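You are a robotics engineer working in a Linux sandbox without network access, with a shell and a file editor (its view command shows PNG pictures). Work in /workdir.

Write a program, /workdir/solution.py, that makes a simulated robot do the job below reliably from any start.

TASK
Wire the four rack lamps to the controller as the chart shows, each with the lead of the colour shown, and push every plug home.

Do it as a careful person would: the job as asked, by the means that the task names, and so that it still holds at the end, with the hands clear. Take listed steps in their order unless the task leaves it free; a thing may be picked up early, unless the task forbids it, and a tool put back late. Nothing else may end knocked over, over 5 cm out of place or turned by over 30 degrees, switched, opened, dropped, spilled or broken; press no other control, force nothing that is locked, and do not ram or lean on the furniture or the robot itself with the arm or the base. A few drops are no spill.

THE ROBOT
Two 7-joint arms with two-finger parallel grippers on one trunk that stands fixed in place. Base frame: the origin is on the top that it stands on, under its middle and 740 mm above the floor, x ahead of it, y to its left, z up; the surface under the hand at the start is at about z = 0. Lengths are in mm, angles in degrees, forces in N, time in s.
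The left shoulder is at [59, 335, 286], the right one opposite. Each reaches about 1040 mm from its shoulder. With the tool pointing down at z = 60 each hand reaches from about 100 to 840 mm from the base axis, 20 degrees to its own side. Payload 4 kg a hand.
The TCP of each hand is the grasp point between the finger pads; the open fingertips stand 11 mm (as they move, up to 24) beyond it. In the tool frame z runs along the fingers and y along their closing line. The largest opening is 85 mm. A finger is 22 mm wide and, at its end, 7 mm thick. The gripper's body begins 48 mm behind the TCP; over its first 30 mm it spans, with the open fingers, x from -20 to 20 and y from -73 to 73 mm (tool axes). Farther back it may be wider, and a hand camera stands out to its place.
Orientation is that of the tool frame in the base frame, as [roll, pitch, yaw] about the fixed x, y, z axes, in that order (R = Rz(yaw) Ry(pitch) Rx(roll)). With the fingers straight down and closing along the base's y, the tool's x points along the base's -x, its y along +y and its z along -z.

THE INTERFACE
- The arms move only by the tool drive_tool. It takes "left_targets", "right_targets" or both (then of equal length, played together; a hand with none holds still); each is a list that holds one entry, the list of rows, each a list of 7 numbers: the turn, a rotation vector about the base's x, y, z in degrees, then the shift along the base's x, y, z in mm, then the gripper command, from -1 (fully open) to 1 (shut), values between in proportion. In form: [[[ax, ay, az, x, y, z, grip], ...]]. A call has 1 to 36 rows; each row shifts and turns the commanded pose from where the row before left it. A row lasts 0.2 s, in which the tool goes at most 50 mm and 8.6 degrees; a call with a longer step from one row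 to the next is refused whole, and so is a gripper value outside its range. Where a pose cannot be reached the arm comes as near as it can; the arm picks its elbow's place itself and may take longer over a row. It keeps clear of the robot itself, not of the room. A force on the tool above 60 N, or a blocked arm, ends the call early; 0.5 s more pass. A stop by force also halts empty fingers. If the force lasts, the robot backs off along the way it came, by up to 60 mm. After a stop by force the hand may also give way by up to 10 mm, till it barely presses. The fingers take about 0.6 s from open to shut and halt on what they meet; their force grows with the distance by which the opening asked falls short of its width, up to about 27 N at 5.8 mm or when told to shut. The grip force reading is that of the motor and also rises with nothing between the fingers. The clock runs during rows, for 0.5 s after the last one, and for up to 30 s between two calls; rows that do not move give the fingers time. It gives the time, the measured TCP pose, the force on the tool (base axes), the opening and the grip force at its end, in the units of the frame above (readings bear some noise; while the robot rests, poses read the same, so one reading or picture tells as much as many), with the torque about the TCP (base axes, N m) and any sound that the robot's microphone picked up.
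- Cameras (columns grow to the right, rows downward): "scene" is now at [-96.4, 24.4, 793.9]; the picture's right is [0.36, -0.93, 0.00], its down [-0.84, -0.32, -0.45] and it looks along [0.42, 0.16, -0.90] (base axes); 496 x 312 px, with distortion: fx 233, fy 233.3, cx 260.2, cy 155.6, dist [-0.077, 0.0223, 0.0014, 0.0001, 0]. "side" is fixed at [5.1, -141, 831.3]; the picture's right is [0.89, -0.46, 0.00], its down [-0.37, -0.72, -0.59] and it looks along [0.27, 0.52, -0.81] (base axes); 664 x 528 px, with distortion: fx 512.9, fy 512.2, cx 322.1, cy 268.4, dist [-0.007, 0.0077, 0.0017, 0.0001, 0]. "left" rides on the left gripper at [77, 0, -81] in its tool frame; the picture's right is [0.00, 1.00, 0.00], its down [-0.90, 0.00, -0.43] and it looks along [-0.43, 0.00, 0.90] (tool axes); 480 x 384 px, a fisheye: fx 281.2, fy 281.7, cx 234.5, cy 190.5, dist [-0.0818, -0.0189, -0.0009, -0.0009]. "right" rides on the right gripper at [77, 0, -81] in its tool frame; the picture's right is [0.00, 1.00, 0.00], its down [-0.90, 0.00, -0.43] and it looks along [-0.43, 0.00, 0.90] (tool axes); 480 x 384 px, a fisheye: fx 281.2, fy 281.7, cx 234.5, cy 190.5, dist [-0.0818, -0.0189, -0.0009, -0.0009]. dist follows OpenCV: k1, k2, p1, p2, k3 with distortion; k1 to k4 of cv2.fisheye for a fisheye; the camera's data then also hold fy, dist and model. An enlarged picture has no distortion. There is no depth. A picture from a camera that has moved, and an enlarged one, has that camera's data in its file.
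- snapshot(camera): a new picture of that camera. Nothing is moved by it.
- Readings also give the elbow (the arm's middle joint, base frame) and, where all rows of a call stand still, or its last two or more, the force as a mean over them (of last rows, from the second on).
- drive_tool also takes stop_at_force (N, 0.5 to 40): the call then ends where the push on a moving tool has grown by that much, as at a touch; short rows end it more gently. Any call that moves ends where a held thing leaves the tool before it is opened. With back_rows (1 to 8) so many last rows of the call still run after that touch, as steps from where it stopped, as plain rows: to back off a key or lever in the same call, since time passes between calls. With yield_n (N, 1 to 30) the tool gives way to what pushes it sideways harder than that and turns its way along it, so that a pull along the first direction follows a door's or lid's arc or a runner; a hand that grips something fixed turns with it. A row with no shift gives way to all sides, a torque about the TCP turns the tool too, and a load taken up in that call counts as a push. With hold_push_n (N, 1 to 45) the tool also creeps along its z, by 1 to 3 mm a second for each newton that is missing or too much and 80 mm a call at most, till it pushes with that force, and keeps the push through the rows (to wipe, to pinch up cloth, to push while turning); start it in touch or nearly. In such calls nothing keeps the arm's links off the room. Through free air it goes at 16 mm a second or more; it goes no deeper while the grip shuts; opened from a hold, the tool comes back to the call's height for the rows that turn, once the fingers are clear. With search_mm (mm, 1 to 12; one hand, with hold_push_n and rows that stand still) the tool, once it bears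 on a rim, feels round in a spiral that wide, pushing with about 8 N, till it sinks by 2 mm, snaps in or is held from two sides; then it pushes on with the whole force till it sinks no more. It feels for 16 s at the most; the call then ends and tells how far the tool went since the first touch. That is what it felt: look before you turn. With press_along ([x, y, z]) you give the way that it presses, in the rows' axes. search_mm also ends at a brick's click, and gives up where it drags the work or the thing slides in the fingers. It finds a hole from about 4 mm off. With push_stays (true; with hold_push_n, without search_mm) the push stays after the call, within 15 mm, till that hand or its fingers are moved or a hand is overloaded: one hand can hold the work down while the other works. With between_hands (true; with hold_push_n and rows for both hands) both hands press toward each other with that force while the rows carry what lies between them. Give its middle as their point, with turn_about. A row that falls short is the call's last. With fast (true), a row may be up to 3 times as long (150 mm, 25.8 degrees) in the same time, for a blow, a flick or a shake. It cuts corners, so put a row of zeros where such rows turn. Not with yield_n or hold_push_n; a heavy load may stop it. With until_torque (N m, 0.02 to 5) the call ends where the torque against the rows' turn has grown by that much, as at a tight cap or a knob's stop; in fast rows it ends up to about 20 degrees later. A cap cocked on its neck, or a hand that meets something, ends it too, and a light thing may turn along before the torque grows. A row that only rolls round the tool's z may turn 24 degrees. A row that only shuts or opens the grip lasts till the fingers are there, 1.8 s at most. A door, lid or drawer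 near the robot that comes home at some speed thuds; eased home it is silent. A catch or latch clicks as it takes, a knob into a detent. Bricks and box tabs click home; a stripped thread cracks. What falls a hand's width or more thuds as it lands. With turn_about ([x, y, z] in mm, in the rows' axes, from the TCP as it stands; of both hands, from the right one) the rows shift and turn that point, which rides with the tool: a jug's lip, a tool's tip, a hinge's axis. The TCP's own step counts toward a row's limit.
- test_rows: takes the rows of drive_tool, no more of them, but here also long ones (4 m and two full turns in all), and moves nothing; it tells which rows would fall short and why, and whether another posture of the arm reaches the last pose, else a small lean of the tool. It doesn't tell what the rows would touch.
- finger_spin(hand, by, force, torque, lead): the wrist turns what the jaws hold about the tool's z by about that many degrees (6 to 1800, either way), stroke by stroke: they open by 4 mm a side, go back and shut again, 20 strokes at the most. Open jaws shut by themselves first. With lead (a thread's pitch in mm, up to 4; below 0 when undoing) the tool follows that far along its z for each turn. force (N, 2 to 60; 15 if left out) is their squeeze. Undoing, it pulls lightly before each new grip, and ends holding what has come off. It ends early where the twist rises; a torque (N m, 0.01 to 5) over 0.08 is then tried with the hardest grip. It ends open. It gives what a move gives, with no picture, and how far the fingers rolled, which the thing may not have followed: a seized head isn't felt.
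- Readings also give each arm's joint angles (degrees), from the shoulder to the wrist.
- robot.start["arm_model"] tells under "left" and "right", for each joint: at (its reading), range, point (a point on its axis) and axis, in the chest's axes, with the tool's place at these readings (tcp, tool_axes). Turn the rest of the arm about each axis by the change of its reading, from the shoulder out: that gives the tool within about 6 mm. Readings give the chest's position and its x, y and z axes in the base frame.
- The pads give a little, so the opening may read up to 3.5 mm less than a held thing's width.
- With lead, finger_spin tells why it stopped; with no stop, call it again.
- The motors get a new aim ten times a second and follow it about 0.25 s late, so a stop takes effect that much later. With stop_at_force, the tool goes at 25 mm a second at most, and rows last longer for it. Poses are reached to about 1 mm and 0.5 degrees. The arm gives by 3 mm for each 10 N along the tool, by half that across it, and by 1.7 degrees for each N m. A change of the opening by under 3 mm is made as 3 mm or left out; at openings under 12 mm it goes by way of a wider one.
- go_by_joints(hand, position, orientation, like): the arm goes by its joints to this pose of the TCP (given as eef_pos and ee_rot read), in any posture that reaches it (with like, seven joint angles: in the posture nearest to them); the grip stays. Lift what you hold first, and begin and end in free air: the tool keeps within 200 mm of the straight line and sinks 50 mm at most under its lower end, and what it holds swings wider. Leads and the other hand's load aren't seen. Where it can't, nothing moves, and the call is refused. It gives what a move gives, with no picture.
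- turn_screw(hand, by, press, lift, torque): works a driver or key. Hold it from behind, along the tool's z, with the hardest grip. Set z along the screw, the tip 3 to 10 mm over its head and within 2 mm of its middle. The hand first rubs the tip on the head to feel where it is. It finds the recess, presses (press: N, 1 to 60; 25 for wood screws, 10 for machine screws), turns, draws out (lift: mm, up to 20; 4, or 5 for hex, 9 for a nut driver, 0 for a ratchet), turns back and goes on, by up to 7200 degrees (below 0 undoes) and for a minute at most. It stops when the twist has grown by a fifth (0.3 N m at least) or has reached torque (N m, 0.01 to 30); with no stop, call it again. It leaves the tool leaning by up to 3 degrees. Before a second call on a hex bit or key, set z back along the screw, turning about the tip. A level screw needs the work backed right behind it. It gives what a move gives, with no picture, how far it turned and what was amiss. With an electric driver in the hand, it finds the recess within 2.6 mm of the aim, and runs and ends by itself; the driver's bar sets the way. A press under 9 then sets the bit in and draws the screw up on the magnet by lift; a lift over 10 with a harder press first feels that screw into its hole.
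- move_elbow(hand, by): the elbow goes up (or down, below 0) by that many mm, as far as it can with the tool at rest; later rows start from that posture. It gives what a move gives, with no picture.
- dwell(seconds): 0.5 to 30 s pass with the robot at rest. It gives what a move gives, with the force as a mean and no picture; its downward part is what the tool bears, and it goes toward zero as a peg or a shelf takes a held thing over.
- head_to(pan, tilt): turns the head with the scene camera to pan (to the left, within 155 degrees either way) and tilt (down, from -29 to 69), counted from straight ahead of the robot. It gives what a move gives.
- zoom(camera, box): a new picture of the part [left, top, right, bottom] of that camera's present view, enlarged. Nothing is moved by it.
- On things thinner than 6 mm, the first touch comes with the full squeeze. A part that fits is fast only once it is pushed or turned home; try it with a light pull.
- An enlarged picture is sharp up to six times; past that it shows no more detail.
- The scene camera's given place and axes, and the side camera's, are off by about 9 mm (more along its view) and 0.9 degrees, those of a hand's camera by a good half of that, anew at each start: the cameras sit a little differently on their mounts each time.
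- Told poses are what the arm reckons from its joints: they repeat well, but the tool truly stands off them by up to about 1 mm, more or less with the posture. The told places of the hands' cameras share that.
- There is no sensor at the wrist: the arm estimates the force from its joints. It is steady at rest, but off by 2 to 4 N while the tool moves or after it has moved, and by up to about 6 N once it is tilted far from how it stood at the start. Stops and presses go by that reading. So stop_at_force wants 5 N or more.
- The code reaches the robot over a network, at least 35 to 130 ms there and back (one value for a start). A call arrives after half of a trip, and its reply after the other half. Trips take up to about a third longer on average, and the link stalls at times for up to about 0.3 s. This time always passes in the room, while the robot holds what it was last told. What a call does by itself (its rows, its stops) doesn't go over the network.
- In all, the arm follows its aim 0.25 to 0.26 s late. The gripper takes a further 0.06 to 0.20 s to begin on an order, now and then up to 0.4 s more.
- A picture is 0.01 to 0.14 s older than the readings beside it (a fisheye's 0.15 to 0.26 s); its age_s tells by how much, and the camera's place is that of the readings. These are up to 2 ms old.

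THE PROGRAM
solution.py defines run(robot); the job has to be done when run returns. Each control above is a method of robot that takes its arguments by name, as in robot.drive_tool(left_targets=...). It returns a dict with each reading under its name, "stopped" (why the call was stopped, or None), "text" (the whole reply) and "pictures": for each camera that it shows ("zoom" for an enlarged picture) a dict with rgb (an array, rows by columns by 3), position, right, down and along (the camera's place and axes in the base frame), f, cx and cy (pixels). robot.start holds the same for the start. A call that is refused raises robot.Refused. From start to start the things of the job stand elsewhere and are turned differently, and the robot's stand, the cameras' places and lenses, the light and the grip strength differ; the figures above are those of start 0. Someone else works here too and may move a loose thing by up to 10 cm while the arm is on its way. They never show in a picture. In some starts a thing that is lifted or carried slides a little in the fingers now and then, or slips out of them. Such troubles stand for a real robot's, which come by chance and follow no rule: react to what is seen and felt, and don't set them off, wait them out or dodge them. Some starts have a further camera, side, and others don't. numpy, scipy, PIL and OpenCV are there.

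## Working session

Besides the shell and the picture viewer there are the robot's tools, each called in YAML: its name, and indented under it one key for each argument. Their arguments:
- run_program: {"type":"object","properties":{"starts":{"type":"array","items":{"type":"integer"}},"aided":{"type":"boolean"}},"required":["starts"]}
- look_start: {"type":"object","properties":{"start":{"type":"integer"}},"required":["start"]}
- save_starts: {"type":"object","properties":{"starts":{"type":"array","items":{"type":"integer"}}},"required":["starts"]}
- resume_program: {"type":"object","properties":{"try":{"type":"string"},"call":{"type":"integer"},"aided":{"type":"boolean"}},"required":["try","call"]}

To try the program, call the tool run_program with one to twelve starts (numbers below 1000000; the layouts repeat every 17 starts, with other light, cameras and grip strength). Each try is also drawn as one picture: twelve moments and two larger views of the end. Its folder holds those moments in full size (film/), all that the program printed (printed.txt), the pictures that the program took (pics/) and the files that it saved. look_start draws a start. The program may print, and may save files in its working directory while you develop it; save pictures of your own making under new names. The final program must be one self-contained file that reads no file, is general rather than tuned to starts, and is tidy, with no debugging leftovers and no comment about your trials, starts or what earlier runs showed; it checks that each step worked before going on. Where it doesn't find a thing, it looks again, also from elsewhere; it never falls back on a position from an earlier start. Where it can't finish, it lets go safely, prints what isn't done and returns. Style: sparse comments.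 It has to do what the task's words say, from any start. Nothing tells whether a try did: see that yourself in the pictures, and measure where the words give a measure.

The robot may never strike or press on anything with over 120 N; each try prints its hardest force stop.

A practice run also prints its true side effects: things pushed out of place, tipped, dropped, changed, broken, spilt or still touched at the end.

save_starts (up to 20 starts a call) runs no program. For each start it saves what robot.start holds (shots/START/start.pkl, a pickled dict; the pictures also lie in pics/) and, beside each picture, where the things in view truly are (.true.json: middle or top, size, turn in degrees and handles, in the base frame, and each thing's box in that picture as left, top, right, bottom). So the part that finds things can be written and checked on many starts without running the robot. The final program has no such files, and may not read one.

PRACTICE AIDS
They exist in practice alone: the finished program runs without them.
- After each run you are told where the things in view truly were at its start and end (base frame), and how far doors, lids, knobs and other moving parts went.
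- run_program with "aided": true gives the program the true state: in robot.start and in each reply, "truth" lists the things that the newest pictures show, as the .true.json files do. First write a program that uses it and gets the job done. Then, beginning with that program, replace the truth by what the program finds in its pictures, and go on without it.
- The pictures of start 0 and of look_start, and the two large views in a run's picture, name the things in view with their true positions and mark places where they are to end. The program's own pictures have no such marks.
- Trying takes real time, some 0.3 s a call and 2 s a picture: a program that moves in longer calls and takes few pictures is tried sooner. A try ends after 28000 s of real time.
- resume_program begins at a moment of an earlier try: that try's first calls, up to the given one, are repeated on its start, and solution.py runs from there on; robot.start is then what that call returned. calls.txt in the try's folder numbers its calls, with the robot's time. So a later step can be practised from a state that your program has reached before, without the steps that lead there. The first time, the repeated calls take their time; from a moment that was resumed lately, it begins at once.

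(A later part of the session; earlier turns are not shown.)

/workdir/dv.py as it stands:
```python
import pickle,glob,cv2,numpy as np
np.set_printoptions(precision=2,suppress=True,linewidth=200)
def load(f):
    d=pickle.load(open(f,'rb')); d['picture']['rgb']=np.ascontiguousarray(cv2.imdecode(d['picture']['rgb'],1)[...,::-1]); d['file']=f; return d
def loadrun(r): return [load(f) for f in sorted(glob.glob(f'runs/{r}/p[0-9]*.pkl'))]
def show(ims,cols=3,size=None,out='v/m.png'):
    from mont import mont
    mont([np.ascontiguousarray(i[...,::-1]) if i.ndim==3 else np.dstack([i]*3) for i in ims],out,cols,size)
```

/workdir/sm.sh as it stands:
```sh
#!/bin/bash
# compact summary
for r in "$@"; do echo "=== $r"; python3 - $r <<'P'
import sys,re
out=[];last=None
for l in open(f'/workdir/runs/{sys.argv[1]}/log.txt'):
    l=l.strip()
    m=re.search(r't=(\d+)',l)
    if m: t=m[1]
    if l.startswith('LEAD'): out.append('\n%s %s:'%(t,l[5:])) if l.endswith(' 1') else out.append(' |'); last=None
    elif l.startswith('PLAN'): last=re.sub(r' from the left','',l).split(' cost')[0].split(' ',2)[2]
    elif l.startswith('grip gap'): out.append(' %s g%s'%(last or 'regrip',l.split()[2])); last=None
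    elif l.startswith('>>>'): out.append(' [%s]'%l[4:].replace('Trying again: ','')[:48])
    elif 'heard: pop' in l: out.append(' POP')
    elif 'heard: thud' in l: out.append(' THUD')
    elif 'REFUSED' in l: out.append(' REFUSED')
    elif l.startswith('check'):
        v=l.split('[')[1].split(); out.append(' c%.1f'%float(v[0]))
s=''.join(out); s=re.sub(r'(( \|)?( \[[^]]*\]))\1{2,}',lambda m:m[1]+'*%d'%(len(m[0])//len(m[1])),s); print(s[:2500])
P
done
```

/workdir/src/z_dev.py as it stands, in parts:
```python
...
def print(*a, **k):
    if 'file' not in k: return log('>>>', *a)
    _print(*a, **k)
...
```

run_program:
  starts: [3,6,7,9,11,13,14,15,16]
  aided: true

```text
start 3: the program ran to its end; ended at 1482 s after 677 calls; force stops 0; side effects: none; picture: runs/016_start3/film.png
truly, at the start (base frame, mm): red lead middle [314.0, -222.0, 3.0]; red plug middle [213.0, -92.0, 7.0], turned 30.0 degrees; red plug middle [250.0, -71.0, 7.0], turned 30.0 degrees; yellow lead middle [231.0, 254.0, 4.0]; yellow plug middle [182.0, 100.0, 7.0], turned 168.0 degrees; yellow plug middle [222.0, 88.0, 7.0], turned 173.0 degrees; blue lead middle [225.0, -103.0, 5.0]; blue plug middle [289.0, 45.0, 7.0], turned -30.0 degrees; blue plug middle [325.0, 24.0, 7.0], turned -30.0 degrees; green lead middle [303.0, 290.0, 4.0]; green plug middle [335.0, 129.0, 7.0], turned -169.0 degrees; green plug middle [375.0, 143.0, 7.0], turned -162.0 degrees; wiring chart middle [620.0, 117.0, 133.0], turned -89.0 degrees
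truly, at the end (base frame, mm): red lead middle [251.0, 180.0, 20.0]; red plug middle [407.0, 260.0, 45.0], turned -90.0 degrees; red plug middle [407.0, 127.0, 45.0], turned -90.0 degrees; yellow lead middle [257.0, -36.0, 18.0]; yellow plug middle [407.0, -150.0, 45.0], turned -90.0 degrees; yellow plug middle [407.0, 79.0, 45.0], turned -89.0 degrees; blue lead middle [273.0, 206.0, 18.0]; blue plug middle [407.0, 385.0, 45.0], turned -90.0 degrees; blue plug middle [407.0, 31.0, 45.0], turned -90.0 degrees; green lead middle [264.0, -150.0, 25.0]; green plug middle [407.0, -275.0, 45.0], turned -90.0 degrees; green plug middle [407.0, -17.0, 45.0], turned -90.0 degrees; thumb nut middle [443.0, -431.0, 8.0], turned 0.0 degrees; thumb nut middle [454.0, -374.0, 8.0], turned -2.0 degrees; thumb nut middle [453.0, -488.0, 8.0], turned 0.0 degrees; steel roller middle [311.0, -415.0, 26.0], turned -90.0 degrees

start 6: the program ran to its end; ended at 875 s after 406 calls; force stops 0; side effects: none; picture: runs/016_start6/film.png
truly, at the start (base frame, mm): red lead middle [243.0, -137.0, 3.0]; red plug middle [226.0, 25.0, 7.0], turned 0.0 degrees; red plug middle [268.0, 25.0, 7.0], turned -4.0 degrees; yellow lead middle [169.0, 373.0, 3.0]; yellow plug middle [227.0, 220.0, 7.0], turned -152.0 degrees; yellow plug middle [264.0, 239.0, 7.0], turned -152.0 degrees; blue lead middle [306.0, -170.0, 4.0]; blue plug middle [344.0, -10.0, 7.0], turned -16.0 degrees; blue plug middle [378.0, -24.0, 7.0], turned -24.0 degrees; green lead middle [395.0, 432.0, 3.0]; green plug middle [365.0, 278.0, 7.0], turned 162.0 degrees; green plug middle [405.0, 265.0, 7.0], turned 162.0 degrees; wiring chart middle [630.0, 183.0, 133.0], turned -89.0 degrees
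truly, at the end (base frame, mm): red lead middle [251.0, 225.0, 20.0]; red plug middle [407.0, 310.0, 45.0], turned -90.0 degrees; red plug middle [407.0, 177.0, 45.0], turned -90.0 degrees; yellow lead middle [272.0, 48.0, 19.0]; yellow plug middle [408.0, -100.0, 45.0], turned -90.0 degrees; yellow plug middle [407.0, 129.0, 45.0], turned -90.0 degrees; blue lead middle [275.0, 251.0, 20.0]; blue plug middle [407.0, 435.0, 45.0], turned -89.0 degrees; blue plug middle [407.0, 81.0, 45.0], turned -91.0 degrees; green lead middle [262.0, -120.0, 23.0]; green plug middle [407.0, -225.0, 45.0], turned -90.0 degrees; green plug middle [407.0, 33.0, 45.0], turned -90.0 degrees; thumb nut middle [453.0, -438.0, 8.0], turned 0.0 degrees; thumb nut middle [443.0, -381.0, 8.0], turned 0.0 degrees; thumb nut middle [443.0, -495.0, 8.0], turned 0.0 degrees; red roller middle [311.0, -425.0, 26.0], turned -90.0 degrees

start 7: the program ran to its end; ended at 840 s after 386 calls; force stops 0; side effects: none; picture: runs/016_start7/film.png
truly, at the start (base frame, mm): red lead middle [215.0, -288.0, 3.0]; red plug middle [215.0, -123.0, 7.0], turned -8.0 degrees; red plug middle [257.0, -129.0, 7.0], turned -8.0 degrees; yellow lead middle [228.0, 294.0, 4.0]; yellow plug middle [205.0, 128.0, 7.0], turned -179.0 degrees; yellow plug middle [250.0, 134.0, 7.0], turned 176.0 degrees; blue lead middle [358.0, -219.0, 3.0]; blue plug middle [348.0, -56.0, 7.0], turned -4.0 degrees; blue plug middle [390.0, -59.0, 7.0], turned -4.0 degrees; green lead middle [298.0, 217.0, 3.0]; green plug middle [330.0, 57.0, 7.0], turned -166.0 degrees; green plug middle [371.0, 69.0, 7.0], turned -159.0 degrees; thumb nut middle [453.0, -424.0, 8.0], turned 0.0 degrees; wiring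 chart middle [634.0, 91.0, 133.0], turned -88.0 degrees; thumb nut middle [443.0, -481.0, 8.0], turned 0.0 degrees; steel roller middle [311.0, -465.0, 26.0], turned -90.0 degrees
truly, at the end (base frame, mm): red lead middle [250.0, 150.0, 16.0]; red plug middle [407.0, 210.0, 45.0], turned -90.0 degrees; red plug middle [407.0, 77.0, 45.0], turned -90.0 degrees; yellow lead middle [258.0, -84.0, 18.0]; yellow plug middle [407.0, -200.0, 45.0], turned -90.0 degrees; yellow plug middle [408.0, 29.0, 45.0], turned -90.0 degrees; blue lead middle [276.0, 157.0, 21.0]; blue plug middle [407.0, 335.0, 45.0], turned -89.0 degrees; blue plug middle [407.0, -19.0, 45.0], turned -91.0 degrees; green lead middle [260.0, -196.0, 20.0]; green plug middle [407.0, -325.0, 45.0], turned -90.0 degrees; green plug middle [407.0, -67.0, 46.0], turned -90.0 degrees; thumb nut middle [453.0, -424.0, 8.0], turned 0.0 degrees; thumb nut middle [443.0, -481.0, 8.0], turned 0.0 degrees; steel roller middle [311.0, -465.0, 26.0], turned -90.0 degrees; thumb nut middle [453.0, -538.0, 8.0], turned 0.0 degrees

start 9: the program ran to its end; ended at 1241 s after 585 calls; force stops 0; side effects: none; picture: runs/016_start9/film.png
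truly, at the start (base frame, mm): red lead middle [235.0, -202.0, 4.0]; red plug middle [227.0, -38.0, 7.0], turned -4.0 degrees; red plug middle [265.0, -41.0, 7.0], turned -8.0 degrees; yellow lead middle [301.0, 235.0, 3.0]; yellow plug middle [227.0, 99.0, 7.0], turned 142.0 degrees; yellow plug middle [260.0, 73.0, 7.0], turned 142.0 degrees; blue lead middle [271.0, -183.0, 5.0]; blue plug middle [321.0, -30.0, 7.0], turned -20.0 degrees; blue plug middle [359.0, -42.0, 7.0], turned -23.0 degrees; green lead middle [395.0, 213.0, 3.0]; green plug middle [351.0, 68.0, 7.0], turned 149.0 degrees; green plug middle [388.0, 46.0, 7.0], turned 149.0 degrees; wiring chart middle [630.0, -82.0, 133.0], turned -89.0 degrees; thumb nut middle [453.0, -424.0, 8.0], turned 0.0 degrees; steel roller middle [311.0, -465.0, 26.0], turned -90.0 degrees; thumb nut middle [443.0, -481.0, 8.0], turned 0.0 degrees
truly, at the end (base frame, mm): red lead middle [249.0, 148.0, 21.0]; red plug middle [408.0, 210.0, 45.0], turned -90.0 degrees; red plug middle [408.0, 77.0, 45.0], turned -90.0 degrees; yellow lead middle [257.0, -94.0, 23.0]; yellow plug middle [408.0, -200.0, 45.0], turned -90.0 degrees; yellow plug middle [408.0, 29.0, 45.0], turned -90.0 degrees; blue lead middle [293.0, 125.0, 24.0]; blue plug middle [408.0, 335.0, 45.0], turned -90.0 degrees; blue plug middle [407.0, -19.0, 45.0], turned -90.0 degrees; green lead middle [279.0, -150.0, 19.0]; green plug middle [407.0, -67.0, 45.0], turned 90.0 degrees; green plug middle [408.0, -325.0, 45.0], turned -90.0 degrees; thumb nut middle [453.0, -424.0, 8.0], turned 0.0 degrees; thumb nut middle [443.0, -481.0, 8.0], turned 0.0 degrees; steel roller middle [311.0, -465.0, 26.0], turned -90.0 degrees; thumb nut middle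 [453.0, -538.0, 8.0], turned 0.0 degrees

start 11: the program ran to its end; ended at 822 s after 388 calls; force stops 0; side effects: none; picture: runs/016_start11/film.png
truly, at the start (base frame, mm): red lead middle [117.0, -107.0, 3.0]; red plug middle [182.0, 44.0, 7.0], turned -31.0 degrees; red plug middle [218.0, 23.0, 7.0], turned -31.0 degrees; yellow lead middle [233.0, 324.0, 3.0]; yellow plug middle [197.0, 164.0, 7.0], turned 175.0 degrees; yellow plug middle [238.0, 160.0, 7.0], turned 175.0 degrees; blue lead middle [383.0, -190.0, 3.0]; blue plug middle [315.0, -50.0, 7.0], turned 34.0 degrees; blue plug middle [350.0, -26.0, 7.0], turned 34.0 degrees; green lead middle [377.0, 393.0, 3.0]; green plug middle [375.0, 256.0, 7.0], turned 146.0 degrees; green plug middle [409.0, 232.0, 7.0], turned 146.0 degrees; wiring chart middle [617.0, 135.0, 133.0], turned -93.0 degrees; thumb nut middle [453.0, -324.0, 8.0], turned 0.0 degrees; steel roller middle [311.0, -365.0, 26.0], turned -90.0 degrees
truly, at the end (base frame, mm): red lead middle [250.0, 246.0, 17.0]; red plug middle [407.0, 310.0, 45.0], turned -90.0 degrees; red plug middle [407.0, 177.0, 45.0], turned -91.0 degrees; yellow lead middle [258.0, 21.0, 19.0]; yellow plug middle [408.0, -100.0, 45.0], turned -90.0 degrees; yellow plug middle [407.0, 129.0, 45.0], turned -89.0 degrees; blue lead middle [275.0, 263.0, 23.0]; blue plug middle [407.0, 435.0, 45.0], turned -89.0 degrees; blue plug middle [407.0, 81.0, 45.0], turned -91.0 degrees; green lead middle [271.0, -132.0, 20.0]; green plug middle [407.0, -225.0, 45.0], turned -91.0 degrees; green plug middle [407.0, 33.0, 45.0], turned -90.0 degrees; thumb nut middle [453.0, -438.0, 8.0], turned 0.0 degrees; thumb nut middle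 [443.0, -381.0, 8.0], turned 0.0 degrees; thumb nut middle [443.0, -495.0, 8.0], turned 0.0 degrees; red roller middle [311.0, -425.0, 26.0], turned -90.0 degrees

start 13: the program ran to its end; ended at 1030 s after 494 calls; force stops 0; side effects: none; picture: runs/016_start13/film.png
truly, at the start (base frame, mm): red lead middle [260.0, -180.0, 4.0]; red plug middle [183.0, -35.0, 7.0], turned 20.0 degrees; red plug middle [222.0, -20.0, 7.0], turned 20.0 degrees; yellow lead middle [225.0, 215.0, 3.0]; yellow plug middle [210.0, 51.0, 7.0], turned -178.0 degrees; yellow plug middle [252.0, 53.0, 7.0], turned -178.0 degrees; blue lead middle [296.0, -262.0, 5.0]; blue plug middle [346.0, -108.0, 7.0], turned -26.0 degrees; blue plug middle [383.0, -122.0, 7.0], turned -21.0 degrees; green lead middle [392.0, 177.0, 3.0]; green plug middle [343.0, 28.0, 7.0], turned 155.0 degrees; green plug middle [381.0, 11.0, 7.0], turned 155.0 degrees; wiring chart middle [604.0, -87.0, 133.0], turned -91.0 degrees
truly, at the end (base frame, mm): red lead middle [255.0, 153.0, 22.0]; red plug middle [407.0, 77.0, 45.0], turned -90.0 degrees; red plug middle [407.0, 210.0, 45.0], turned -90.0 degrees; yellow lead middle [270.0, -78.0, 21.0]; yellow plug middle [407.0, -200.0, 45.0], turned 89.0 degrees; yellow plug middle [407.0, 29.0, 45.0], turned 91.0 degrees; blue lead middle [275.0, 156.0, 21.0]; blue plug middle [407.0, 335.0, 45.0], turned -90.0 degrees; blue plug middle [407.0, -19.0, 45.0], turned -90.0 degrees; green lead middle [260.0, -207.0, 19.0]; green plug middle [408.0, -325.0, 45.0], turned -90.0 degrees; green plug middle [407.0, -67.0, 45.0], turned -90.0 degrees; thumb nut middle [453.0, -424.0, 8.0], turned 0.0 degrees; thumb nut middle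 [443.0, -481.0, 8.0], turned 0.0 degrees; steel roller middle [311.0, -465.0, 26.0], turned -90.0 degrees; thumb nut middle [453.0, -538.0, 8.0], turned 0.0 degrees

start 14: the program ran to its end; ended at 935 s after 442 calls; force stops 0; side effects: none; picture: runs/016_start14/film.png
truly, at the start (base frame, mm): red lead middle [195.0, -176.0, 3.0]; red plug middle [201.0, -11.0, 7.0], turned -10.0 degrees; red plug middle [243.0, -19.0, 7.0], turned -10.0 degrees; yellow lead middle [343.0, 322.0, 3.0]; yellow plug middle [334.0, 158.0, 7.0], turned -176.0 degrees; yellow plug middle [376.0, 161.0, 7.0], turned -176.0 degrees; blue lead middle [326.0, -296.0, 3.0]; blue plug middle [315.0, -132.0, 7.0], turned -3.0 degrees; blue plug middle [357.0, -135.0, 7.0], turned -3.0 degrees; green lead middle [305.0, 169.0, 4.0]; green plug middle [312.0, 6.0, 7.0], turned -169.0 degrees; green plug middle [353.0, 13.0, 7.0], turned -169.0 degrees; wiring chart middle [630.0, 5.0, 133.0], turned -86.0 degrees; thumb nut middle [453.0, -424.0, 8.0], turned 0.0 degrees; steel roller middle [311.0, -465.0, 26.0], turned -90.0 degrees; thumb nut middle [443.0, -481.0, 8.0], turned 0.0 degrees
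truly, at the end (base frame, mm): red lead middle [250.0, 146.0, 17.0]; red plug middle [407.0, 210.0, 45.0], turned -90.0 degrees; red plug middle [407.0, 77.0, 45.0], turned -90.0 degrees; yellow lead middle [259.0, -102.0, 22.0]; yellow plug middle [408.0, -200.0, 45.0], turned -90.0 degrees; yellow plug middle [408.0, 29.0, 45.0], turned -90.0 degrees; blue lead middle [275.0, 156.0, 22.0]; blue plug middle [407.0, 335.0, 45.0], turned -89.0 degrees; blue plug middle [407.0, -19.0, 45.0], turned -91.0 degrees; green lead middle [264.0, -165.0, 22.0]; green plug middle [407.0, -67.0, 45.0], turned 90.0 degrees; green plug middle [407.0, -324.0, 45.0], turned 89.0 degrees; thumb nut middle [453.0, -424.0, 8.0], turned 0.0 degrees; thumb nut middle [443.0, -481.0, 8.0], turned 0.0 degrees; steel roller middle [311.0, -465.0, 26.0], turned -90.0 degrees; thumb nut middle [453.0, -538.0, 8.0], turned 0.0 degrees

start 15: the program crashed; ended at 1609 s after 724 calls; force stops 0; side effects: green lead is still touched; picture: runs/016_start15/film.png
truly, at the start (base frame, mm): red lead middle [188.0, -237.0, 3.0]; red plug middle [232.0, -79.0, 7.0], turned -23.0 degrees; red plug middle [271.0, -96.0, 7.0], turned -23.0 degrees; yellow lead middle [305.0, 185.0, 3.0]; yellow plug middle [209.0, 51.0, 7.0], turned 152.0 degrees; yellow plug middle [246.0, 31.0, 7.0], turned 152.0 degrees; blue lead middle [366.0, -310.0, 3.0]; blue plug middle [362.0, -153.0, 7.0], turned 7.0 degrees; blue plug middle [404.0, -148.0, 7.0], turned 7.0 degrees; green lead middle [379.0, 299.0, 4.0]; green plug middle [347.0, 144.0, 7.0], turned 166.0 degrees; green plug middle [388.0, 134.0, 7.0], turned 166.0 degrees; wiring chart middle [613.0, 48.0, 133.0],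 turned -84.0 degrees; thumb nut middle [453.0, -424.0, 8.0], turned 0.0 degrees; thumb nut middle [443.0, -481.0, 8.0], turned 0.0 degrees; steel roller middle [311.0, -465.0, 26.0], turned -90.0 degrees
truly, at the end (base frame, mm): red lead middle [252.0, 154.0, 15.0]; red plug middle [407.0, 210.0, 45.0], turned -90.0 degrees; red plug middle [407.0, 77.0, 45.0], turned -90.0 degrees; yellow lead middle [257.0, -70.0, 22.0]; yellow plug middle [407.0, -200.0, 45.0], turned -90.0 degrees; yellow plug middle [407.0, 29.0, 45.0], turned -90.0 degrees; blue lead middle [276.0, 163.0, 22.0]; blue plug middle [407.0, 334.0, 45.0], turned -88.0 degrees; blue plug middle [407.0, -19.0, 45.0], turned -90.0 degrees; green lead middle [275.0, 171.0, 42.0]; green plug middle [325.0, 161.0, 21.0], turned 31.0 degrees; green plug middle [270.0, 4.0, 10.0], turned 146.0 degrees; wiring chart middle [583.0, -320.0, 133.0], turned -94.0 degrees; thumb nut middle [453.0, -424.0, 8.0], turned 0.0 degrees; thumb nut middle [443.0, -481.0, 8.0], turned 0.0 degrees; steel roller middle [311.0, -465.0, 26.0], turned -90.0 degrees
Traceback (most recent call last):
  File "solution.py", line 2019, in run
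    job.wire()
    ~~~~~~~~^^
  File "solution.py", line 1715, in wire
    self.attempt(self.work_on_next_lead)
    ~~~~~~~~~~~~^^^^^^^^^^^^^^^^^^^^^^^^
  File "solution.py", line 1725, in attempt
    step()
    ~~~~^^
  File "solution.py", line 1747, in work_on_next_lead
    self.relocate(plan)
    ~~~~~~~~~~~~~^^^^^^
  File "solution.py", line 1811, in relocate
    self.carry(plan.arm, way[:-1])
    ~~~~~~~~~~^^^^^^^^^^^^^^^^^^^^
  File "solution.py", line 1794, in carry
    done = arm.play(poses, stop_at_force=7)
  File "solution.py", line 339, in play
    reply = self.link.call("drive_tool", **{self.side + "_targets": [rows]}, **options)
  File "solution.py", line 2043, in _dev_call
    if r.get('clock', 0) > 1600: raise RuntimeError('dev time cap')
                                 ^^^^^^^^^^^^^^^^^^^^^^^^^^^^^^^^^^
RuntimeError: dev time cap

start 16: the program ran to its end; ended at 947 s after 458 calls; force stops 0; side effects: none; picture: runs/016_start16/film.png
truly, at the start (base frame, mm): red lead middle [340.0, -186.0, 5.0]; red plug middle [226.0, -68.0, 7.0], turned 33.0 degrees; red plug middle [260.0, -43.0, 7.0], turned 37.0 degrees; yellow lead middle [290.0, 223.0, 4.0]; yellow plug middle [227.0, 71.0, 7.0], turned 167.0 degrees; yellow plug middle [263.0, 62.0, 7.0], turned 167.0 degrees; blue lead middle [349.0, -250.0, 4.0]; blue plug middle [322.0, -82.0, 7.0], turned 3.0 degrees; blue plug middle [392.0, -93.0, 7.0], turned -4.0 degrees; green lead middle [331.0, 300.0, 4.0]; green plug middle [366.0, 139.0, 7.0], turned -168.0 degrees; green plug middle [400.0, 153.0, 7.0], turned -162.0 degrees; wiring chart middle [630.0, 59.0, 133.0], turned -90.0 degrees; thumb nut middle [453.0, -424.0, 8.0], turned 0.0 degrees; steel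 roller middle [311.0, -465.0, 26.0], turned -90.0 degrees; thumb nut middle [443.0, -481.0, 8.0], turned 0.0 degrees
truly, at the end (base frame, mm): red lead middle [261.0, 112.0, 15.0]; red plug middle [407.0, 210.0, 45.0], turned -90.0 degrees; red plug middle [407.0, 77.0, 45.0], turned -90.0 degrees; yellow lead middle [256.0, -85.0, 18.0]; yellow plug middle [407.0, -200.0, 45.0], turned -90.0 degrees; yellow plug middle [408.0, 29.0, 45.0], turned -90.0 degrees; blue lead middle [323.0, 158.0, 26.0]; blue plug middle [407.0, 335.0, 45.0], turned -90.0 degrees; blue plug middle [407.0, -18.0, 45.0], turned -91.0 degrees; green lead middle [260.0, -196.0, 20.0]; green plug middle [407.0, -325.0, 45.0], turned -91.0 degrees; green plug middle [407.0, -67.0, 45.0], turned -90.0 degrees; thumb nut middle [453.0, -424.0, 8.0], turned 0.0 degrees; thumb nut middle [443.0, -481.0, 8.0], turned 0.0 degrees; steel roller middle [311.0, -465.0, 26.0], turned -90.0 degrees; thumb nut middle [453.0, -538.0, 8.0], turned 0.0 degrees
```

```bash
cd /workdir; ./sm.sh $(ls runs | grep -E '^016')
```

```text
=== 016_start11

74 red 1: lamp 2 left g14.9 c0.7
142 red 1: port 1 right g14.9 c1.2
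193 blue 1: lamp 1 left g14.9 c0.5
257 blue 1: port 3 right g15.1 c0.9
303 yellow 1: hoist left g2.7 | port 2 right g14.9 c1.1
441 yellow 1: lamp 3 right g15.1 c0.3
487 green 1: hoist left g3.5 | lamp 4 left g15.1 c0.8
649 green 1: move left g3.5 | move left g3.2 THUD | port 4 right g15.1 c0.7 c-0.1 c0.5 c1.6 c0.6 c0.8 c0.8 c2.0 c1.2
=== 016_start13

73 blue 1: lamp 1 left g15.2 c0.6
138 blue 1: port 3 right g15.2 c0.6
182 red 1: hoist right g3.6 | lamp 2 left g14.0 [the red plug lies on its side.] | port 1 left g14.0 [the red plug lies on its side.] | roll right g3.2 | lamp 2 right g15.2 c0.5
404 red 1: port 1 right g14.8 c0.7
456 yellow 1: hoist right g2.8 | lamp 3 right g14.0 [the yellow plug lies on its side.] | port 2 right g14.0 [the yellow plug lies on its side.] | roll right g7.2 [the fingers did not close on what they should.] | roll right g3.2 THUD | lamp 3 left g14.8 c1.0
716 yellow 1: port 2 left g15.6 c1.1
770 green 1: hoist left g3.6 | port 4 right g14.8 c0.8
907 green 1: move right g14.8 | lamp 4 right g15.2 c0.3 c0.6 c0.1 c0.8 c0.6 c0.2 c0.8 c-0.1 c0.1
=== 016_start14

66 red 1: lamp 2 left g15.1 c0.5
125 red 1: move left g14.9 | port 1 right g14.9 c1.3
212 blue 1: lamp 1 left g15.1 c0.4
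280 blue 1: port 3 left g15.7 [the left hand did not get where it was going.] | port 3 right g15.1 c1.1
356 green 1: hoist left g3.5 | lamp 4 right g14.0 [the green plug lies on its side.] | roll right g3.2 | lamp 4 right g15.1 c0.4
586 green 1: move right g3.2 | port 4 right g14.9 c0.7
700 yellow 1: hoist left g4.1 | lamp 3 right g14.9 c0.6
843 yellow 1: port 2 right g15.7 c0.7 c0.0 c0.6 c1.4 c0.9 c1.1 c1.1 c0.5 c0.8
=== 016_start15

72 red 1: lamp 2 left g14.8 c0.4
134 red 1: port 1 right g14.8 c1.3
185 blue 1: hoist right g3.6 | lamp 1 left g15.2 c0.7
329 blue 1: move right g2.8 | port 3 left g14.8 c1.1
417 green 1: hoist left g4.0 [the lead slipped out of the fingers.]
485 yellow 1: hoist right g3.2 | move right g11.6 | port 2 right g16.4 [the right hand did not get where it was going.] | port 2 right g15.2 c0.8
714 yellow 1: move right g14.8 | lamp 3 right g14.8 c0.7 | hoist left g0.0 [the fingers did not close on what they should.] | move right g14.8 | lamp 4 right g15.2 c0.5
942 green 1: [the green lead is not where it was.] | [the green lead is not where it was.] | move left g2.8 | port 4 left g20.4 [the fingers did not close on what they should.] | port 4 left g20.4 [the fingers did not close on what they should.] | port 4 left g20.4 [the fingers did not close on what they should.] | regrip g15.2 POP c-0.8 c0.6 c0.8 c0.8 c1.1 c0.1 c1.0
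1238 green 1: hoist right g3.2 | port 4 left g15.6 c0.6
1361 green 1: [the green lead cannot be taken anywhere.] | [the green lead cannot be taken anywhere.]*5 | regrip g15.2 POP c-0.1 c-1.1 c0.7 c0.8 c1.4 c0.4 c0.3
1438 green 1: hoist right g3.6 | port 4 left g20.0 [the fingers did not close on what they should.] | port 4 left g20.0 [the fingers did not close on what they should.] | port 4 left g20.0 [the fingers did not close on what they should.] | move left g2.8
=== 016_start16

62 red 1: lamp 2 left g15.1 c0.2
122 red 1: move right g8.4 [the fingers did not close on what they should.] | move left g3.5 | port 1 left g15.1 c1.4
233 blue 1: hoist right g2.9 | lamp 1 left g15.1 c0.9
384 blue 1: port 3 right g14.8 c1.5
427 yellow 1: hoist left g3.5 | lamp 3 right g15.1 c0.4
559 yellow 1: move right g15.7 | port 2 left g15.1 c0.5
644 green 1: hoist left g3.2 | lamp 4 right g14.8 c0.2
784 green 1: port 4 left g0.0 [the fingers did not close on what they should.] | move left g2.9 | port 4 left g15.1 c0.9 c0.7 c0.3 c1.2 c0.8 c1.2 c1.1 c0.3 c1.2
=== 016_start3

86 blue 1: lamp 1 left g15.2 c1.9
156 blue 1: port 3 right g15.2 c1.1
203 red 1: hoist right g3.6 | lamp 2 left g14.8 c1.2
327 red 1: move left g2.8 | port 1 right g14.8 c1.3
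414 yellow 1: hoist left g3.6 | lamp 3 right g14.8 c0.2
546 yellow 1: port 2 right g15.2 c-0.0
596 green 1: hoist left g3.2 | port 4 left g14.4 [the green plug lies on its side.] | lamp 4 left g14.4 [the green plug lies on its side.] | roll right g2.8 | lamp 4 left g14.0 [the green plug lies on its side.] | port 4 right g14.4 [the green plug does not go into port 4 from the ] | [the green lead is not where it was.] | [the green lead is not where it was.] | roll right g3.2 THUD | lamp 4 right g14.4 [the green plug lies on its side.] | [the green lead is not where it was.] | REFUSED roll right g2.8 THUD | [the green lead is not where it was.] | port 4 left g14.0 [the green plug lies on its side.] | roll right g2.8 | lamp 4 right g14.0 [the green plug lies on its side.] | roll left g2.8 THUD | port 4 left g15.2 c1.3
1342 green 1: move left g2.8 | lamp 4 left g15.9 c-0.4 c-0.4 c-0.0 c0.3 c1.2 c0.7 c1.0 c0.1 c1.1
=== 016_start6

78 blue 1: lamp 1 left g15.2 c2.5
152 blue 1: port 3 right g14.8 c0.8
200 red 1: hoist left g3.2 | lamp 2 left g15.2 c0.4
341 red 1: port 1 right g15.2 c1.1
391 yellow 1: port 2 right g15.6 c0.7
443 yellow 1: move right g3.2 | lamp 3 left g15.6 c1.7
554 green 1: hoist left g4.0 | lamp 4 right g14.8 c0.3
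716 green 1: port 4 right g15.6 [the lead slipped out of the fingers.] | move left g4.0 | port 4 left g15.2 c0.7 c0.8 c1.2 c0.9 c0.7 c0.5 c0.5 c0.9 c1.3
=== 016_start7

66 red 1: lamp 2 left g14.8 c0.8
131 red 1: port 1 right g14.8 c0.9
180 blue 1: lamp 1 left g15.1 c0.3
241 blue 1: port 3 right g15.7 c1.2
293 yellow 1: hoist left g3.6 | move left g3.6 | lamp 3 left g15.7 c0.0
515 yellow 1: port 2 right g15.7 c0.9
572 green 1: hoist left g3.6 | lamp 4 right g15.1 c0.3
728 green 1: port 4 left g15.7 c1.1 c1.2 c0.5 c1.8 c1.0 c0.9 c1.2 c0.4 c0.0
=== 016_start9

66 blue 1: lamp 1 left g15.1 c0.2
130 blue 1: move left g3.6 | port 3 left g15.1 c1.1
227 red 1: hoist left g3.9 | lamp 2 right g14.8 c0.9
368 red 1: port 1 right g14.0 [the red plug lies on its side.] | roll right g2.8 | port 1 right g15.1 c1.3
497 green 1: hoist right g2.0 | lamp 4 right g15.1 c0.9
658 green 1: [the green lead is not where it was.] | [the green lead is not where it was.] | [no grasp of the green lead stands up to a close ] | move left g3.6 [the lead caught on something.] | port 4 right g14.8 c1.4
864 yellow 1: hoist left g3.6 | port 2 right g15.1 c0.9
1000 yellow 1: move right g2.8 | lamp 3 right g15.1 c0.5 c-1.7 regrip g15.1 c0.5 c1.1 regrip g15.1 c0.5 c1.2 regrip g15.1 c0.7 c0.6 regrip g14.8 c0.7 c0.9 regrip g15.1 c0.9 c0.9 regrip g14.8 c0.8 c0.5 regrip g15.1 c0.8 c0.0 regrip g15.1 c0.1
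```

View /workdir/runs/016_start15/film.png

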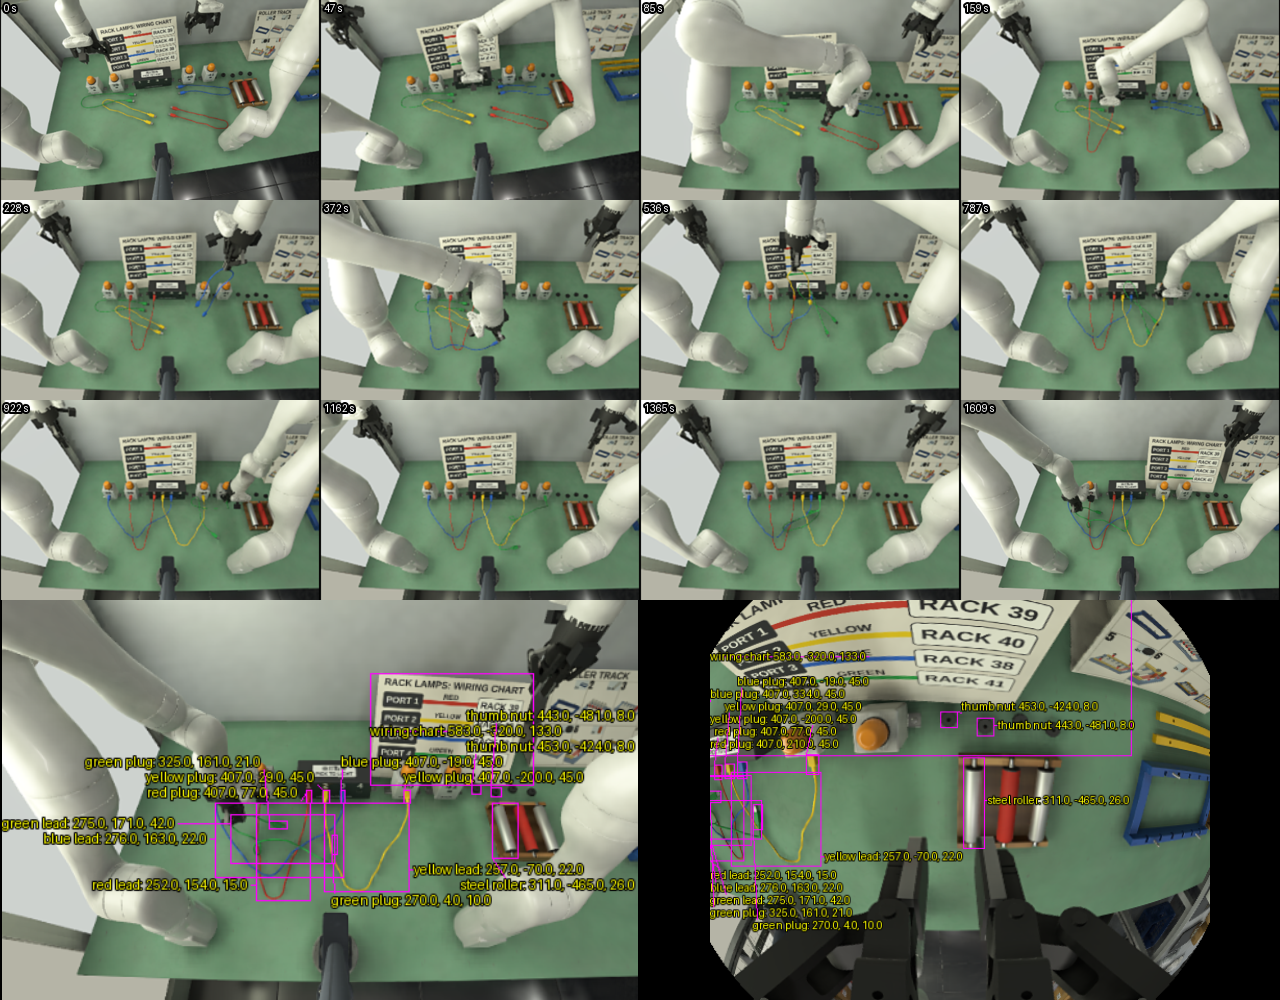

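```bash
cd /workdir; python3 - <<'E'
import glob,sys
from dv import *
for r in sorted(glob.glob('runs/01[456]_*')):
  last=None; out=[]
  for f in sorted(glob.glob(r+'/p[0-9]*.pkl')):
    d=load(f)
    for t in d['truth'] or []:
        if 'chart' in t['name']:
            cur=(t.get('middle'),t.get('turn'))
            if cur!=last: out.append((f[-8:-4],cur)); last=cur
  print(r[5:],out if len(out)>1 else '')
E
```

```text
014_start0 
014_start12 
014_start4 
014_start8 
015_start1 
015_start10 
015_start2 
015_start3 
015_start5 
015_start6 
015_start7 
015_start9 
016_start11 
016_start13 
016_start14 
016_start15 
016_start16 
016_start3 
016_start6 
016_start7 
016_start9 
```

```bash
cd /workdir; python3 - <<'E'
import glob,sys
from dv import *
for f in sorted(glob.glob('runs/016_start15/p[0-9]*.pkl'))[-60::4]:
    d=load(f); print(f[-8:-4],d['camera'],d['state']['clock'],[ (t['name'],t.get('middle')) for t in d['truth'] or [] if 'chart' in t['name']], len(d['truth'] or []))
E
awk '/t=14[0-9][0-9]|t=15[0-9][0-9]|t=16|PLAN/' runs/016_start15/log.txt | tail -92 | cut -c1-150 | grep -v "g 0.0\|PLAN green port" | head -70
```

```text
p592 scene 1361.3 [] 16
p596 scene 1361.3 [] 16
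p600 scene 1361.3 [] 16
p604 scene 1361.3 [] 16
p608 scene 1361.3 [] 16
p612 scene 1361.3 [] 16
p616 scene 1361.3 [] 16
p633 left 1405.5 [('wiring chart', None)] 16
p645 left 1421.3 [('wiring chart', None)] 16
p656 scene 1438.3 [('wiring chart', None)] 16
p674 scene 1513.2 [('wiring chart', None)] 16
p680 left 1522.6 [('wiring chart', None)] 16
p690 scene 1535.5 [('wiring chart', None)] 16
p702 scene 1556.8 [('wiring chart', None)] 16
p714 scene 1579.5 [('wiring chart', None)] 16
PLAN green lamp 4 from the left right cost 8.0 1.7 behind 0 held [-9.  0. 21.] open 24 [ 230. -108.   27.   12.    6.  180.] 
PLAN green move right cost 3.9 0.3 behind 0 held [-9.  0. 23.] open 31 [ 229. -106.   28.   11.   12.  180.] [ 150.   11.    9. -169.    0.    0.]
PLAN green lamp 4 from the left right cost 6.8 0.8 behind 0 held [-5.  0. 20.] open 31 [159.   9.  27.  -4.   6. 180.] 
PLAN green lamp 4 from the left right cost 1.8 0.8 behind 0 held [-5.  0. 20.] open 31 [157.  11.  27.  -1.   6. 180.] 
PLAN green move left cost 16.5 2.0 behind 74 held [ 0.  0. 22.] open 20 [ 258. -199.   24.   28.    0.  180.] [ 294. -117.    4. -126.    0.    0.]
PLAN green move left cost 13.0 2.0 behind 62 held [ 0.  0. 21.] open 20 [ 246. -201.   24.   36.    0.  180.] [ 150. -133.    5.  -64.    0.    0.]
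PLAN green hoist right cost 48.0 14.9 behind 184 held [ 0.  0. 22.] open 20 [ 320. -134.   24.   45.    0.  180.] [296. -89. 410.  85.   0.   0.]
PLAN green hoist right cost 34.6 4.6 behind 173 held [ 0.  0. 22.] open 11 [ 307. -135.   24.   41.    0.  180.] [298. -89. 410.  81.   0.   0.]
      #629 dr l t=1400 [318.1, -116.6, 27.7] [-180, 8, -180] F [1.6, 0.7, 0.8] g 14.8 q [65, 45, 1, 96, 11, 35, 107] 
      #630 dr l t=1401 [318.0, -116.9, 27.8] [-180, 8, -180] F [1.7, 0.8, 0.9] g 26.0 q [65, 46, 1, 96, 11, 35, 107] 
      #631 dr l t=1403 [310.5, -115.8, 190.0] [-180, 8, -180] F [0.3, -0.8, -1.2] g 26.0 q [64, 31, -1, 88, 9, 58, 110] 
      #632 dr l t=1406 [392.4, -199.7, 103.7] [-180, 8, -180] F [1.0, -0.1, -0.7] g 30.8 q [61, 50, 0, 67, 8, 59, 114] 
      #634 dr l t=1407 [391.1, -199.0, 189.3] [-180, 8, -180] F [0.0, 0.2, -1.6] g 30.8 q [61, 45, 0, 60, 7, 70, 116] 
      #635 dr l t=1410 [392.1, -66.4, 104.0] [-180, 8, -180] F [2.1, -1.0, -0.1] g 30.8 q [54, 38, 0, 94, 10, 44, 119] 
      #637 dr l t=1411 [391.3, -66.5, 189.4] [-180, 8, -180] F [1.0, -0.7, -1.2] g 30.8 q [53, 31, 0, 88, 8, 57, 122] 
      #638 dr l t=1414 [391.8, -18.6, 103.5] [-180, 8, -180] F [0.9, -1.3, -0.5] g 30.8 q [51, 34, 1, 102, 9, 39, 123] 
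      #640 dr l t=1415 [390.9, -18.5, 190.2] [-180, 8, -180] F [0.7, -1.4, -0.9] g 30.8 q [49, 26, -2, 96, 8, 53, 124] 
      #641 dr l t=1418 [391.5, 29.3, 104.1] [-180, 8, -180] F [0.4, -0.9, -0.8] g 30.8 q [46, 30, 0, 109, 10, 36, 126] 
      #643 dr l t=1419 [390.4, 29.5, 189.5] [-180, 8, -180] F [0.7, 0.0, -1.3] g 30.8 q [46, 22, -1, 103, 8, 50, 129] 
      #644 dr l t=1421 [391.3, 77.6, 103.3] [-180, 8, -180] F [1.2, -0.2, -0.5] g 30.8 q [42, 27, 1, 115, 9, 32, 132] 
      #646 dr l t=1423 [389.9, 77.8, 189.5] [-180, 8, -180] F [2.1, -0.5, -0.5] g 30.8 q [40, 18, -1, 109, 8, 47, 134] 
      #647 dr l t=1426 [391.6, 210.7, 103.3] [-180, 8, -180] F [2.1, -0.1, 0.3] g 30.8 q [25, 21, 4, 128, 4, 24, 154] 
      #649 dr l t=1427 [390.2, 210.0, 189.7] [-180, 8, -180] F [1.9, -1.4, -0.5] g 30.8 q [24, 10, 2, 121, 4, 42, 155] 
      #650 go l t=1432 [390.4, 334.3, 189.8] [180, 8, 180] F [-0.4, -1.1, -1.7] g 30.8 q [-56, 18, -67, 123, 26, 45, 154] 
      #651 dr l t=1434 [390.1, 334.3, 104.7] [180, 8, 180] F [1.0, 0.1, 0.0] g 30.8 q [-38, 26, -48, 131, 44, 29, 136] 
      #653 dr l t=1435 [390.0, 334.1, 189.8] [180, 8, 180] F [0.8, -1.5, -0.3] g 30.8 q [-57, 18, -68, 123, 26, 44, 154] 
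      #654 dr l t=1438 [460.2, 429.9, 389.5] [180, 0, -120] F [0.4, -1.5, -0.5] g 30.8 q [-49, 20, -52, 74, 16, 93, 119] 
PLAN green hoist right cost 33.8 2.0 behind 182 held [ 0.  0. 22.] open 20 [181.  53.  24. 110.   0. 180.] [ 316. -104.  410.   70.    0.    0.]
      #659 dr r t=1451 [179.5, 52.9, 89.2] [180, 0, 110] F [1.4, 0.7, 2.4] g 20.0 q [66, 31, -10, 113, 8, 37, 29] 
PLAN green hoist right cost 29.0 2.0 behind 182 held [ 0.  0. 22.] open 20 [178.  52.  24. 110.   0. 180.] [ 316. -104.  410.   70.    0.    0.]
      #661 dr r t=1453 [177.0, 51.7, 56.2] [180, 0, 110] F [0.7, 0.2, 1.6] g 20.0 q [67, 35, -9, 114, 10, 32, 28] 
      #662 dr r t=1454 [178.1, 51.9, 56.3] [180, 0, 110] F [0.9, 0.5, 1.3] g 20.0 q [67, 35, -9, 114, 10, 32, 28] 
      #663 dr r t=1456 [178.9, 52.7, 24.1] [180, 0, 110] F [1.0, 1.3, 1.9] g 20.0 q [68, 39, -7, 115, 11, 26, 27] 
      #664 dr r t=1458 [178.5, 52.3, 24.2] [180, 0, 110] F [0.8, 0.0, 1.0] g 3.6 q [68, 39, -7, 115, 11, 26, 27] 
      #665 dr r t=1459 [178.8, 52.3, 41.5] [180, 0, 110] F [1.2, 1.2, 1.5] g 3.6 q [67, 37, -8, 115, 10, 29, 28] 
      #666 dr r t=1471 [257.6, 52.3, 316.0] [180, 0, 110] F [1.3, 0.3, -0.4] g 3.6 q [54, 17, -12, 84, 4, 78, 44] 
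      #667 dr r t=1483 [315.4, -99.4, 423.1] [180, 0, 70] F [1.0, 0.3, 1.6] g 3.6 q [40, 4, -3, 81, 0, 95, 28] 
      #668 dr r t=1495 [276.0, 67.0, 197.5] [180, 0, 70] F [0.4, -1.0, 1.3] g 3.6 q [58, 26, -5, 95, 3, 60, 6] 
      #669 dr r t=1497 [270.4, 92.0, 168.6] [180, 0, 70] F [1.5, -0.4, 2.8] g 3.6 q [60, 30, -5, 94, 3, 57, 4] 
      #670 dr r t=1505 [247.5, 190.6, 43.5] [180, 0, 70] F [1.7, -0.2, 2.4] g 3.6 q [68, 49, -4, 82, 5, 49, -3] 
      #671 dr r t=1506 [247.3, 190.5, 43.4] [180, 0, 70] F [1.6, 0.0, 2.3] g 19.6 q [68, 49, -4, 82, 5, 49, -3] 
      #672 dr r t=1508 [247.3, 190.1, 187.0] [180, 0, 70] F [1.0, 0.8, 0.7] g 19.6 q [67, 39, -6, 74, 4, 68, -3] 
      #673 dr r t=1513 [459.0, -427.4, 386.9] [180, 0, 0] F [0.8, 0.1, 2.1] g 19.6 q [10, 14, 33, 78, -7, 90, 22] 
      #678 go l t=1521 [278.3, -32.2, 190.1] [180, 12, 156] F [1.6, -0.6, -1.3] g 30.8 q [56, 18, -11, 110, 16, 44, 127] 
      #679 dr l t=1523 [278.3, -32.5, 92.1] [180, 12, 156] F [1.2, -0.8, -0.2] g 30.8 q [60, 28, -5, 118, 23, 27, 119] 
      #681 dr l t=1524 [277.7, -32.9, 60.0] [180, 8, 158] F [0.7, -1.2, 0.2] g 30.8 q [58, 34, -6, 116, 22, 26, 119] 
      #682 dr l t=1526 [282.5, -34.3, 29.0] [-180, 8, 158] F [-0.9, 0.7, 0.9] g 30.8 q [58, 38, -5, 116, 23, 21, 118] 
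      #683 dr l t=1528 [281.9, -35.0, 28.7] [-180, 8, 158] F [-0.8, 0.4, 1.2] g 20.0 q [58, 38, -5, 116, 23, 21, 118] 
      #684 dr l t=1529 [281.9, -35.0, 28.6] [-180, 8, 158] F [-0.8, 0.5, 1.2] g 31.6 q [58, 38, -5, 116, 23, 21, 118] 
      #685 dr l t=1531 [275.6, -32.3, 190.7] [-180, 8, 158] F [1.1, -0.2, -1.1] g 31.6 q [52, 20, -14, 107, 14, 49, 128] 
      #686 dr l t=1536 [459.9, 430.6, 390.0] [180, 0, -90] F [0.9, -1.6, -0.6] g 31.6 q [6, 14, 28, 76, -7, 91, 111] 
      #691 dr l t=1543 [277.5, -32.5, 91.8] [-180, 12, 156] F [1.6, 0.5, 0.5] g 31.6 q [58, 29, -8, 118, 27, 27, 116] 
      #693 dr l t=1544 [277.6, -31.9, 60.4] [-180, 7, 158] F [1.8, 0.9, -1.0] g 31.6 q [56, 34, -9, 116, 22, 27, 119] 
      #694 dr l t=1545 [277.4, -33.2, 60.4] [-180, 8, 158] F [1.4, 1.2, -0.6] g 31.6 q [56, 34, -8, 116, 23, 26, 118] 
      #695 dr l t=1548 [280.8, -34.6, 28.7] [-180, 8, 158] F [0.5, -0.2, -0.5] g 31.6 q [58, 38, -6, 117, 25, 21, 116] 
      #696 dr l t=1549 [280.9, -34.6, 28.9] [-180, 8, 158] F [0.6, -0.2, -0.4] g 20.0 q [58, 38, -6, 117, 25, 21, 116] 
      #697 dr l t=1550 [280.8, -34.6, 28.8] [-180, 8, 158] F [0.6, -0.2, -0.5] g 30.8 q [58, 38, -6, 117, 25, 21, 116] 
      #698 dr l t=1552 [274.6, -32.3, 190.0] [-180, 8, 158] F [0.9, 0.4, -1.2] g 30.8 q [50, 20, -16, 108, 15, 48, 127] 
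      #699 dr l t=1557 [460.0, 430.0, 390.2] [-180, 0, -90] F [-0.5, -1.7, -1.0] g 30.8 q [4, 14, 24, 76, -5, 91, 110] 
      #704 dr l t=1564 [278.2, -32.4, 91.5] [-180, 12, 156] F [0.5, -1.2, -1.4] g 30.8 q [57, 29, -10, 118, 30, 27, 113] 
      #706 dr l t=1566 [277.7, -32.2, 61.1] [-180, 8, 158] F [0.5, -1.0, -1.2] g 30.8 q [54, 34, -12, 116, 27, 27, 114] 
      #707 dr l t=1567 [277.6, -34.0, 61.5] [180, 7, 158] F [0.8, -1.0, -0.7] g 30.8 q [53, 34, -13, 115, 27, 28, 115] 
      #708 dr l t=1569 [281.1, -35.3, 30.1] [180, 7, 158] F [1.2, 0.2, -0.7] g 30.8 q [55, 38, -10, 116, 29, 24, 112] 
      #709 dr l t=1570 [281.2, -35.4, 30.2] [180, 7, 158] F [1.2, 0.1, -0.7] g 20.0 q [55, 38, -10, 116, 29, 24, 112] 
      #710 dr l t=1572 [281.2, -35.3, 30.1] [180, 7, 158] F [1.2, 0.3, -0.8] g 30.8 q [55, 38, -10, 116, 29, 24, 112] 
      #711 dr l t=1574 [274.7, -33.2, 190.8] [-180, 7, 158] F [1.6, 0.2, -0.3] g 30.8 q [47, 21, -21, 106, 16, 50, 125] 
      #712 dr l t=1580 [459.8, 428.8, 390.1] [180, 0, -60] F [-0.2, -0.9, -0.8] g 30.8 q [2, 14, 23, 76, -6, 91, 80] 
PLAN green move left cost 21.3 3.5 behind 122 held [ 0.  0. 22.] open 11 [ 220.   42.   24.  -96.    0. -180.] [ 310.  139.    4. -106.    0.    0.]
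      #717 dr l t=1588 [219.6, 40.0, 89.9] [180, 0, -96] F [0.9, -0.5, -0.1] g 10.8 q [52, 25, -11, 125, 9, 31, 26] 
PLAN green move left cost 16.8 3.5 behind 110 held [ 0.  0. 22.] open 11 [ 228.   33.   24. -104.    0. -180.] [310. 139.   4. -95.   0.   0.]
```

```bash
cd /workdir; python3 - <<'E'
import glob,sys
from dv import *
d=load('runs/016_start15/p714.pkl'); print([t for t in d['truth'] if 'chart' in t['name']])
for r in sorted(glob.glob('runs/01[456]_*')):
  last=None; out=[]
  for f in sorted(glob.glob(r+'/p[0-9]*.pkl')):
    d=load(f)
    for t in d['truth'] or []:
        if 'chart' in t['name']:
            cur=[v for k,v in t.items() if k.startswith(('middle','turn'))]
            if cur!=last: out.append((f[-8:-4],cur)); last=cur
  print(r[5:],len(out),out[:1],out[-2:] if len(out)>1 else '')
E
```

```text
[{'name': 'wiring chart', 'centre': [583.0, -320.0, 133.0], 'size': [420.0, 193.0, 265.0], 'yaw': -94.0, 'tilt': 0, 'foot_top_z': [0.0, 265.0]}]
014_start0 1 [('p003', [])] 
014_start12 1 [('p003', [])] 
014_start4 1 [('p004', [])] 
014_start8 1 [('p003', [])] 
015_start1 1 [('p003', [])] 
015_start10 1 [('p003', [])] 
015_start2 1 [('p003', [])] 
015_start3 1 [('p004', [])] 
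015_start5 1 [('p004', [])] 
015_start6 1 [('p003', [])] 
015_start7 1 [('p003', [])] 
015_start9 1 [('p003', [])] 
016_start11 1 [('p003', [])] 
016_start13 1 [('p003', [])] 
016_start14 1 [('p003', [])] 
016_start15 1 [('p003', [])] 
016_start16 1 [('p003', [])] 
016_start3 1 [('p004', [])] 
016_start6 1 [('p003', [])] 
016_start7 1 [('p003', [])] 
016_start9 1 [('p003', [])] 
```

```bash
cd /workdir; cat > t33.py <<'E'
"""things (not leads) that moved in aided runs"""
import glob,sys
from dv import *
for r in sorted(glob.glob('runs/%s_*'%sys.argv[1])):
  last=None; out=[]
  for f in sorted(glob.glob(r+'/p[0-9]*.pkl')):
    d=load(f)
    for t in d['truth'] or []:
        if 'chart' in t['name']:
            cur=(t['centre'][:2],t['yaw'])
            if cur!=last: out.append((f[-8:-4],cur)); last=cur
  if len(out)>1: print(r[5:],out)
E
python3 t33.py '01[456]'
```

```text
016_start15 [('p003', ([613.0, 48.0], -84.0)), ('p633', ([583.0, -320.0], -94.0))]
```

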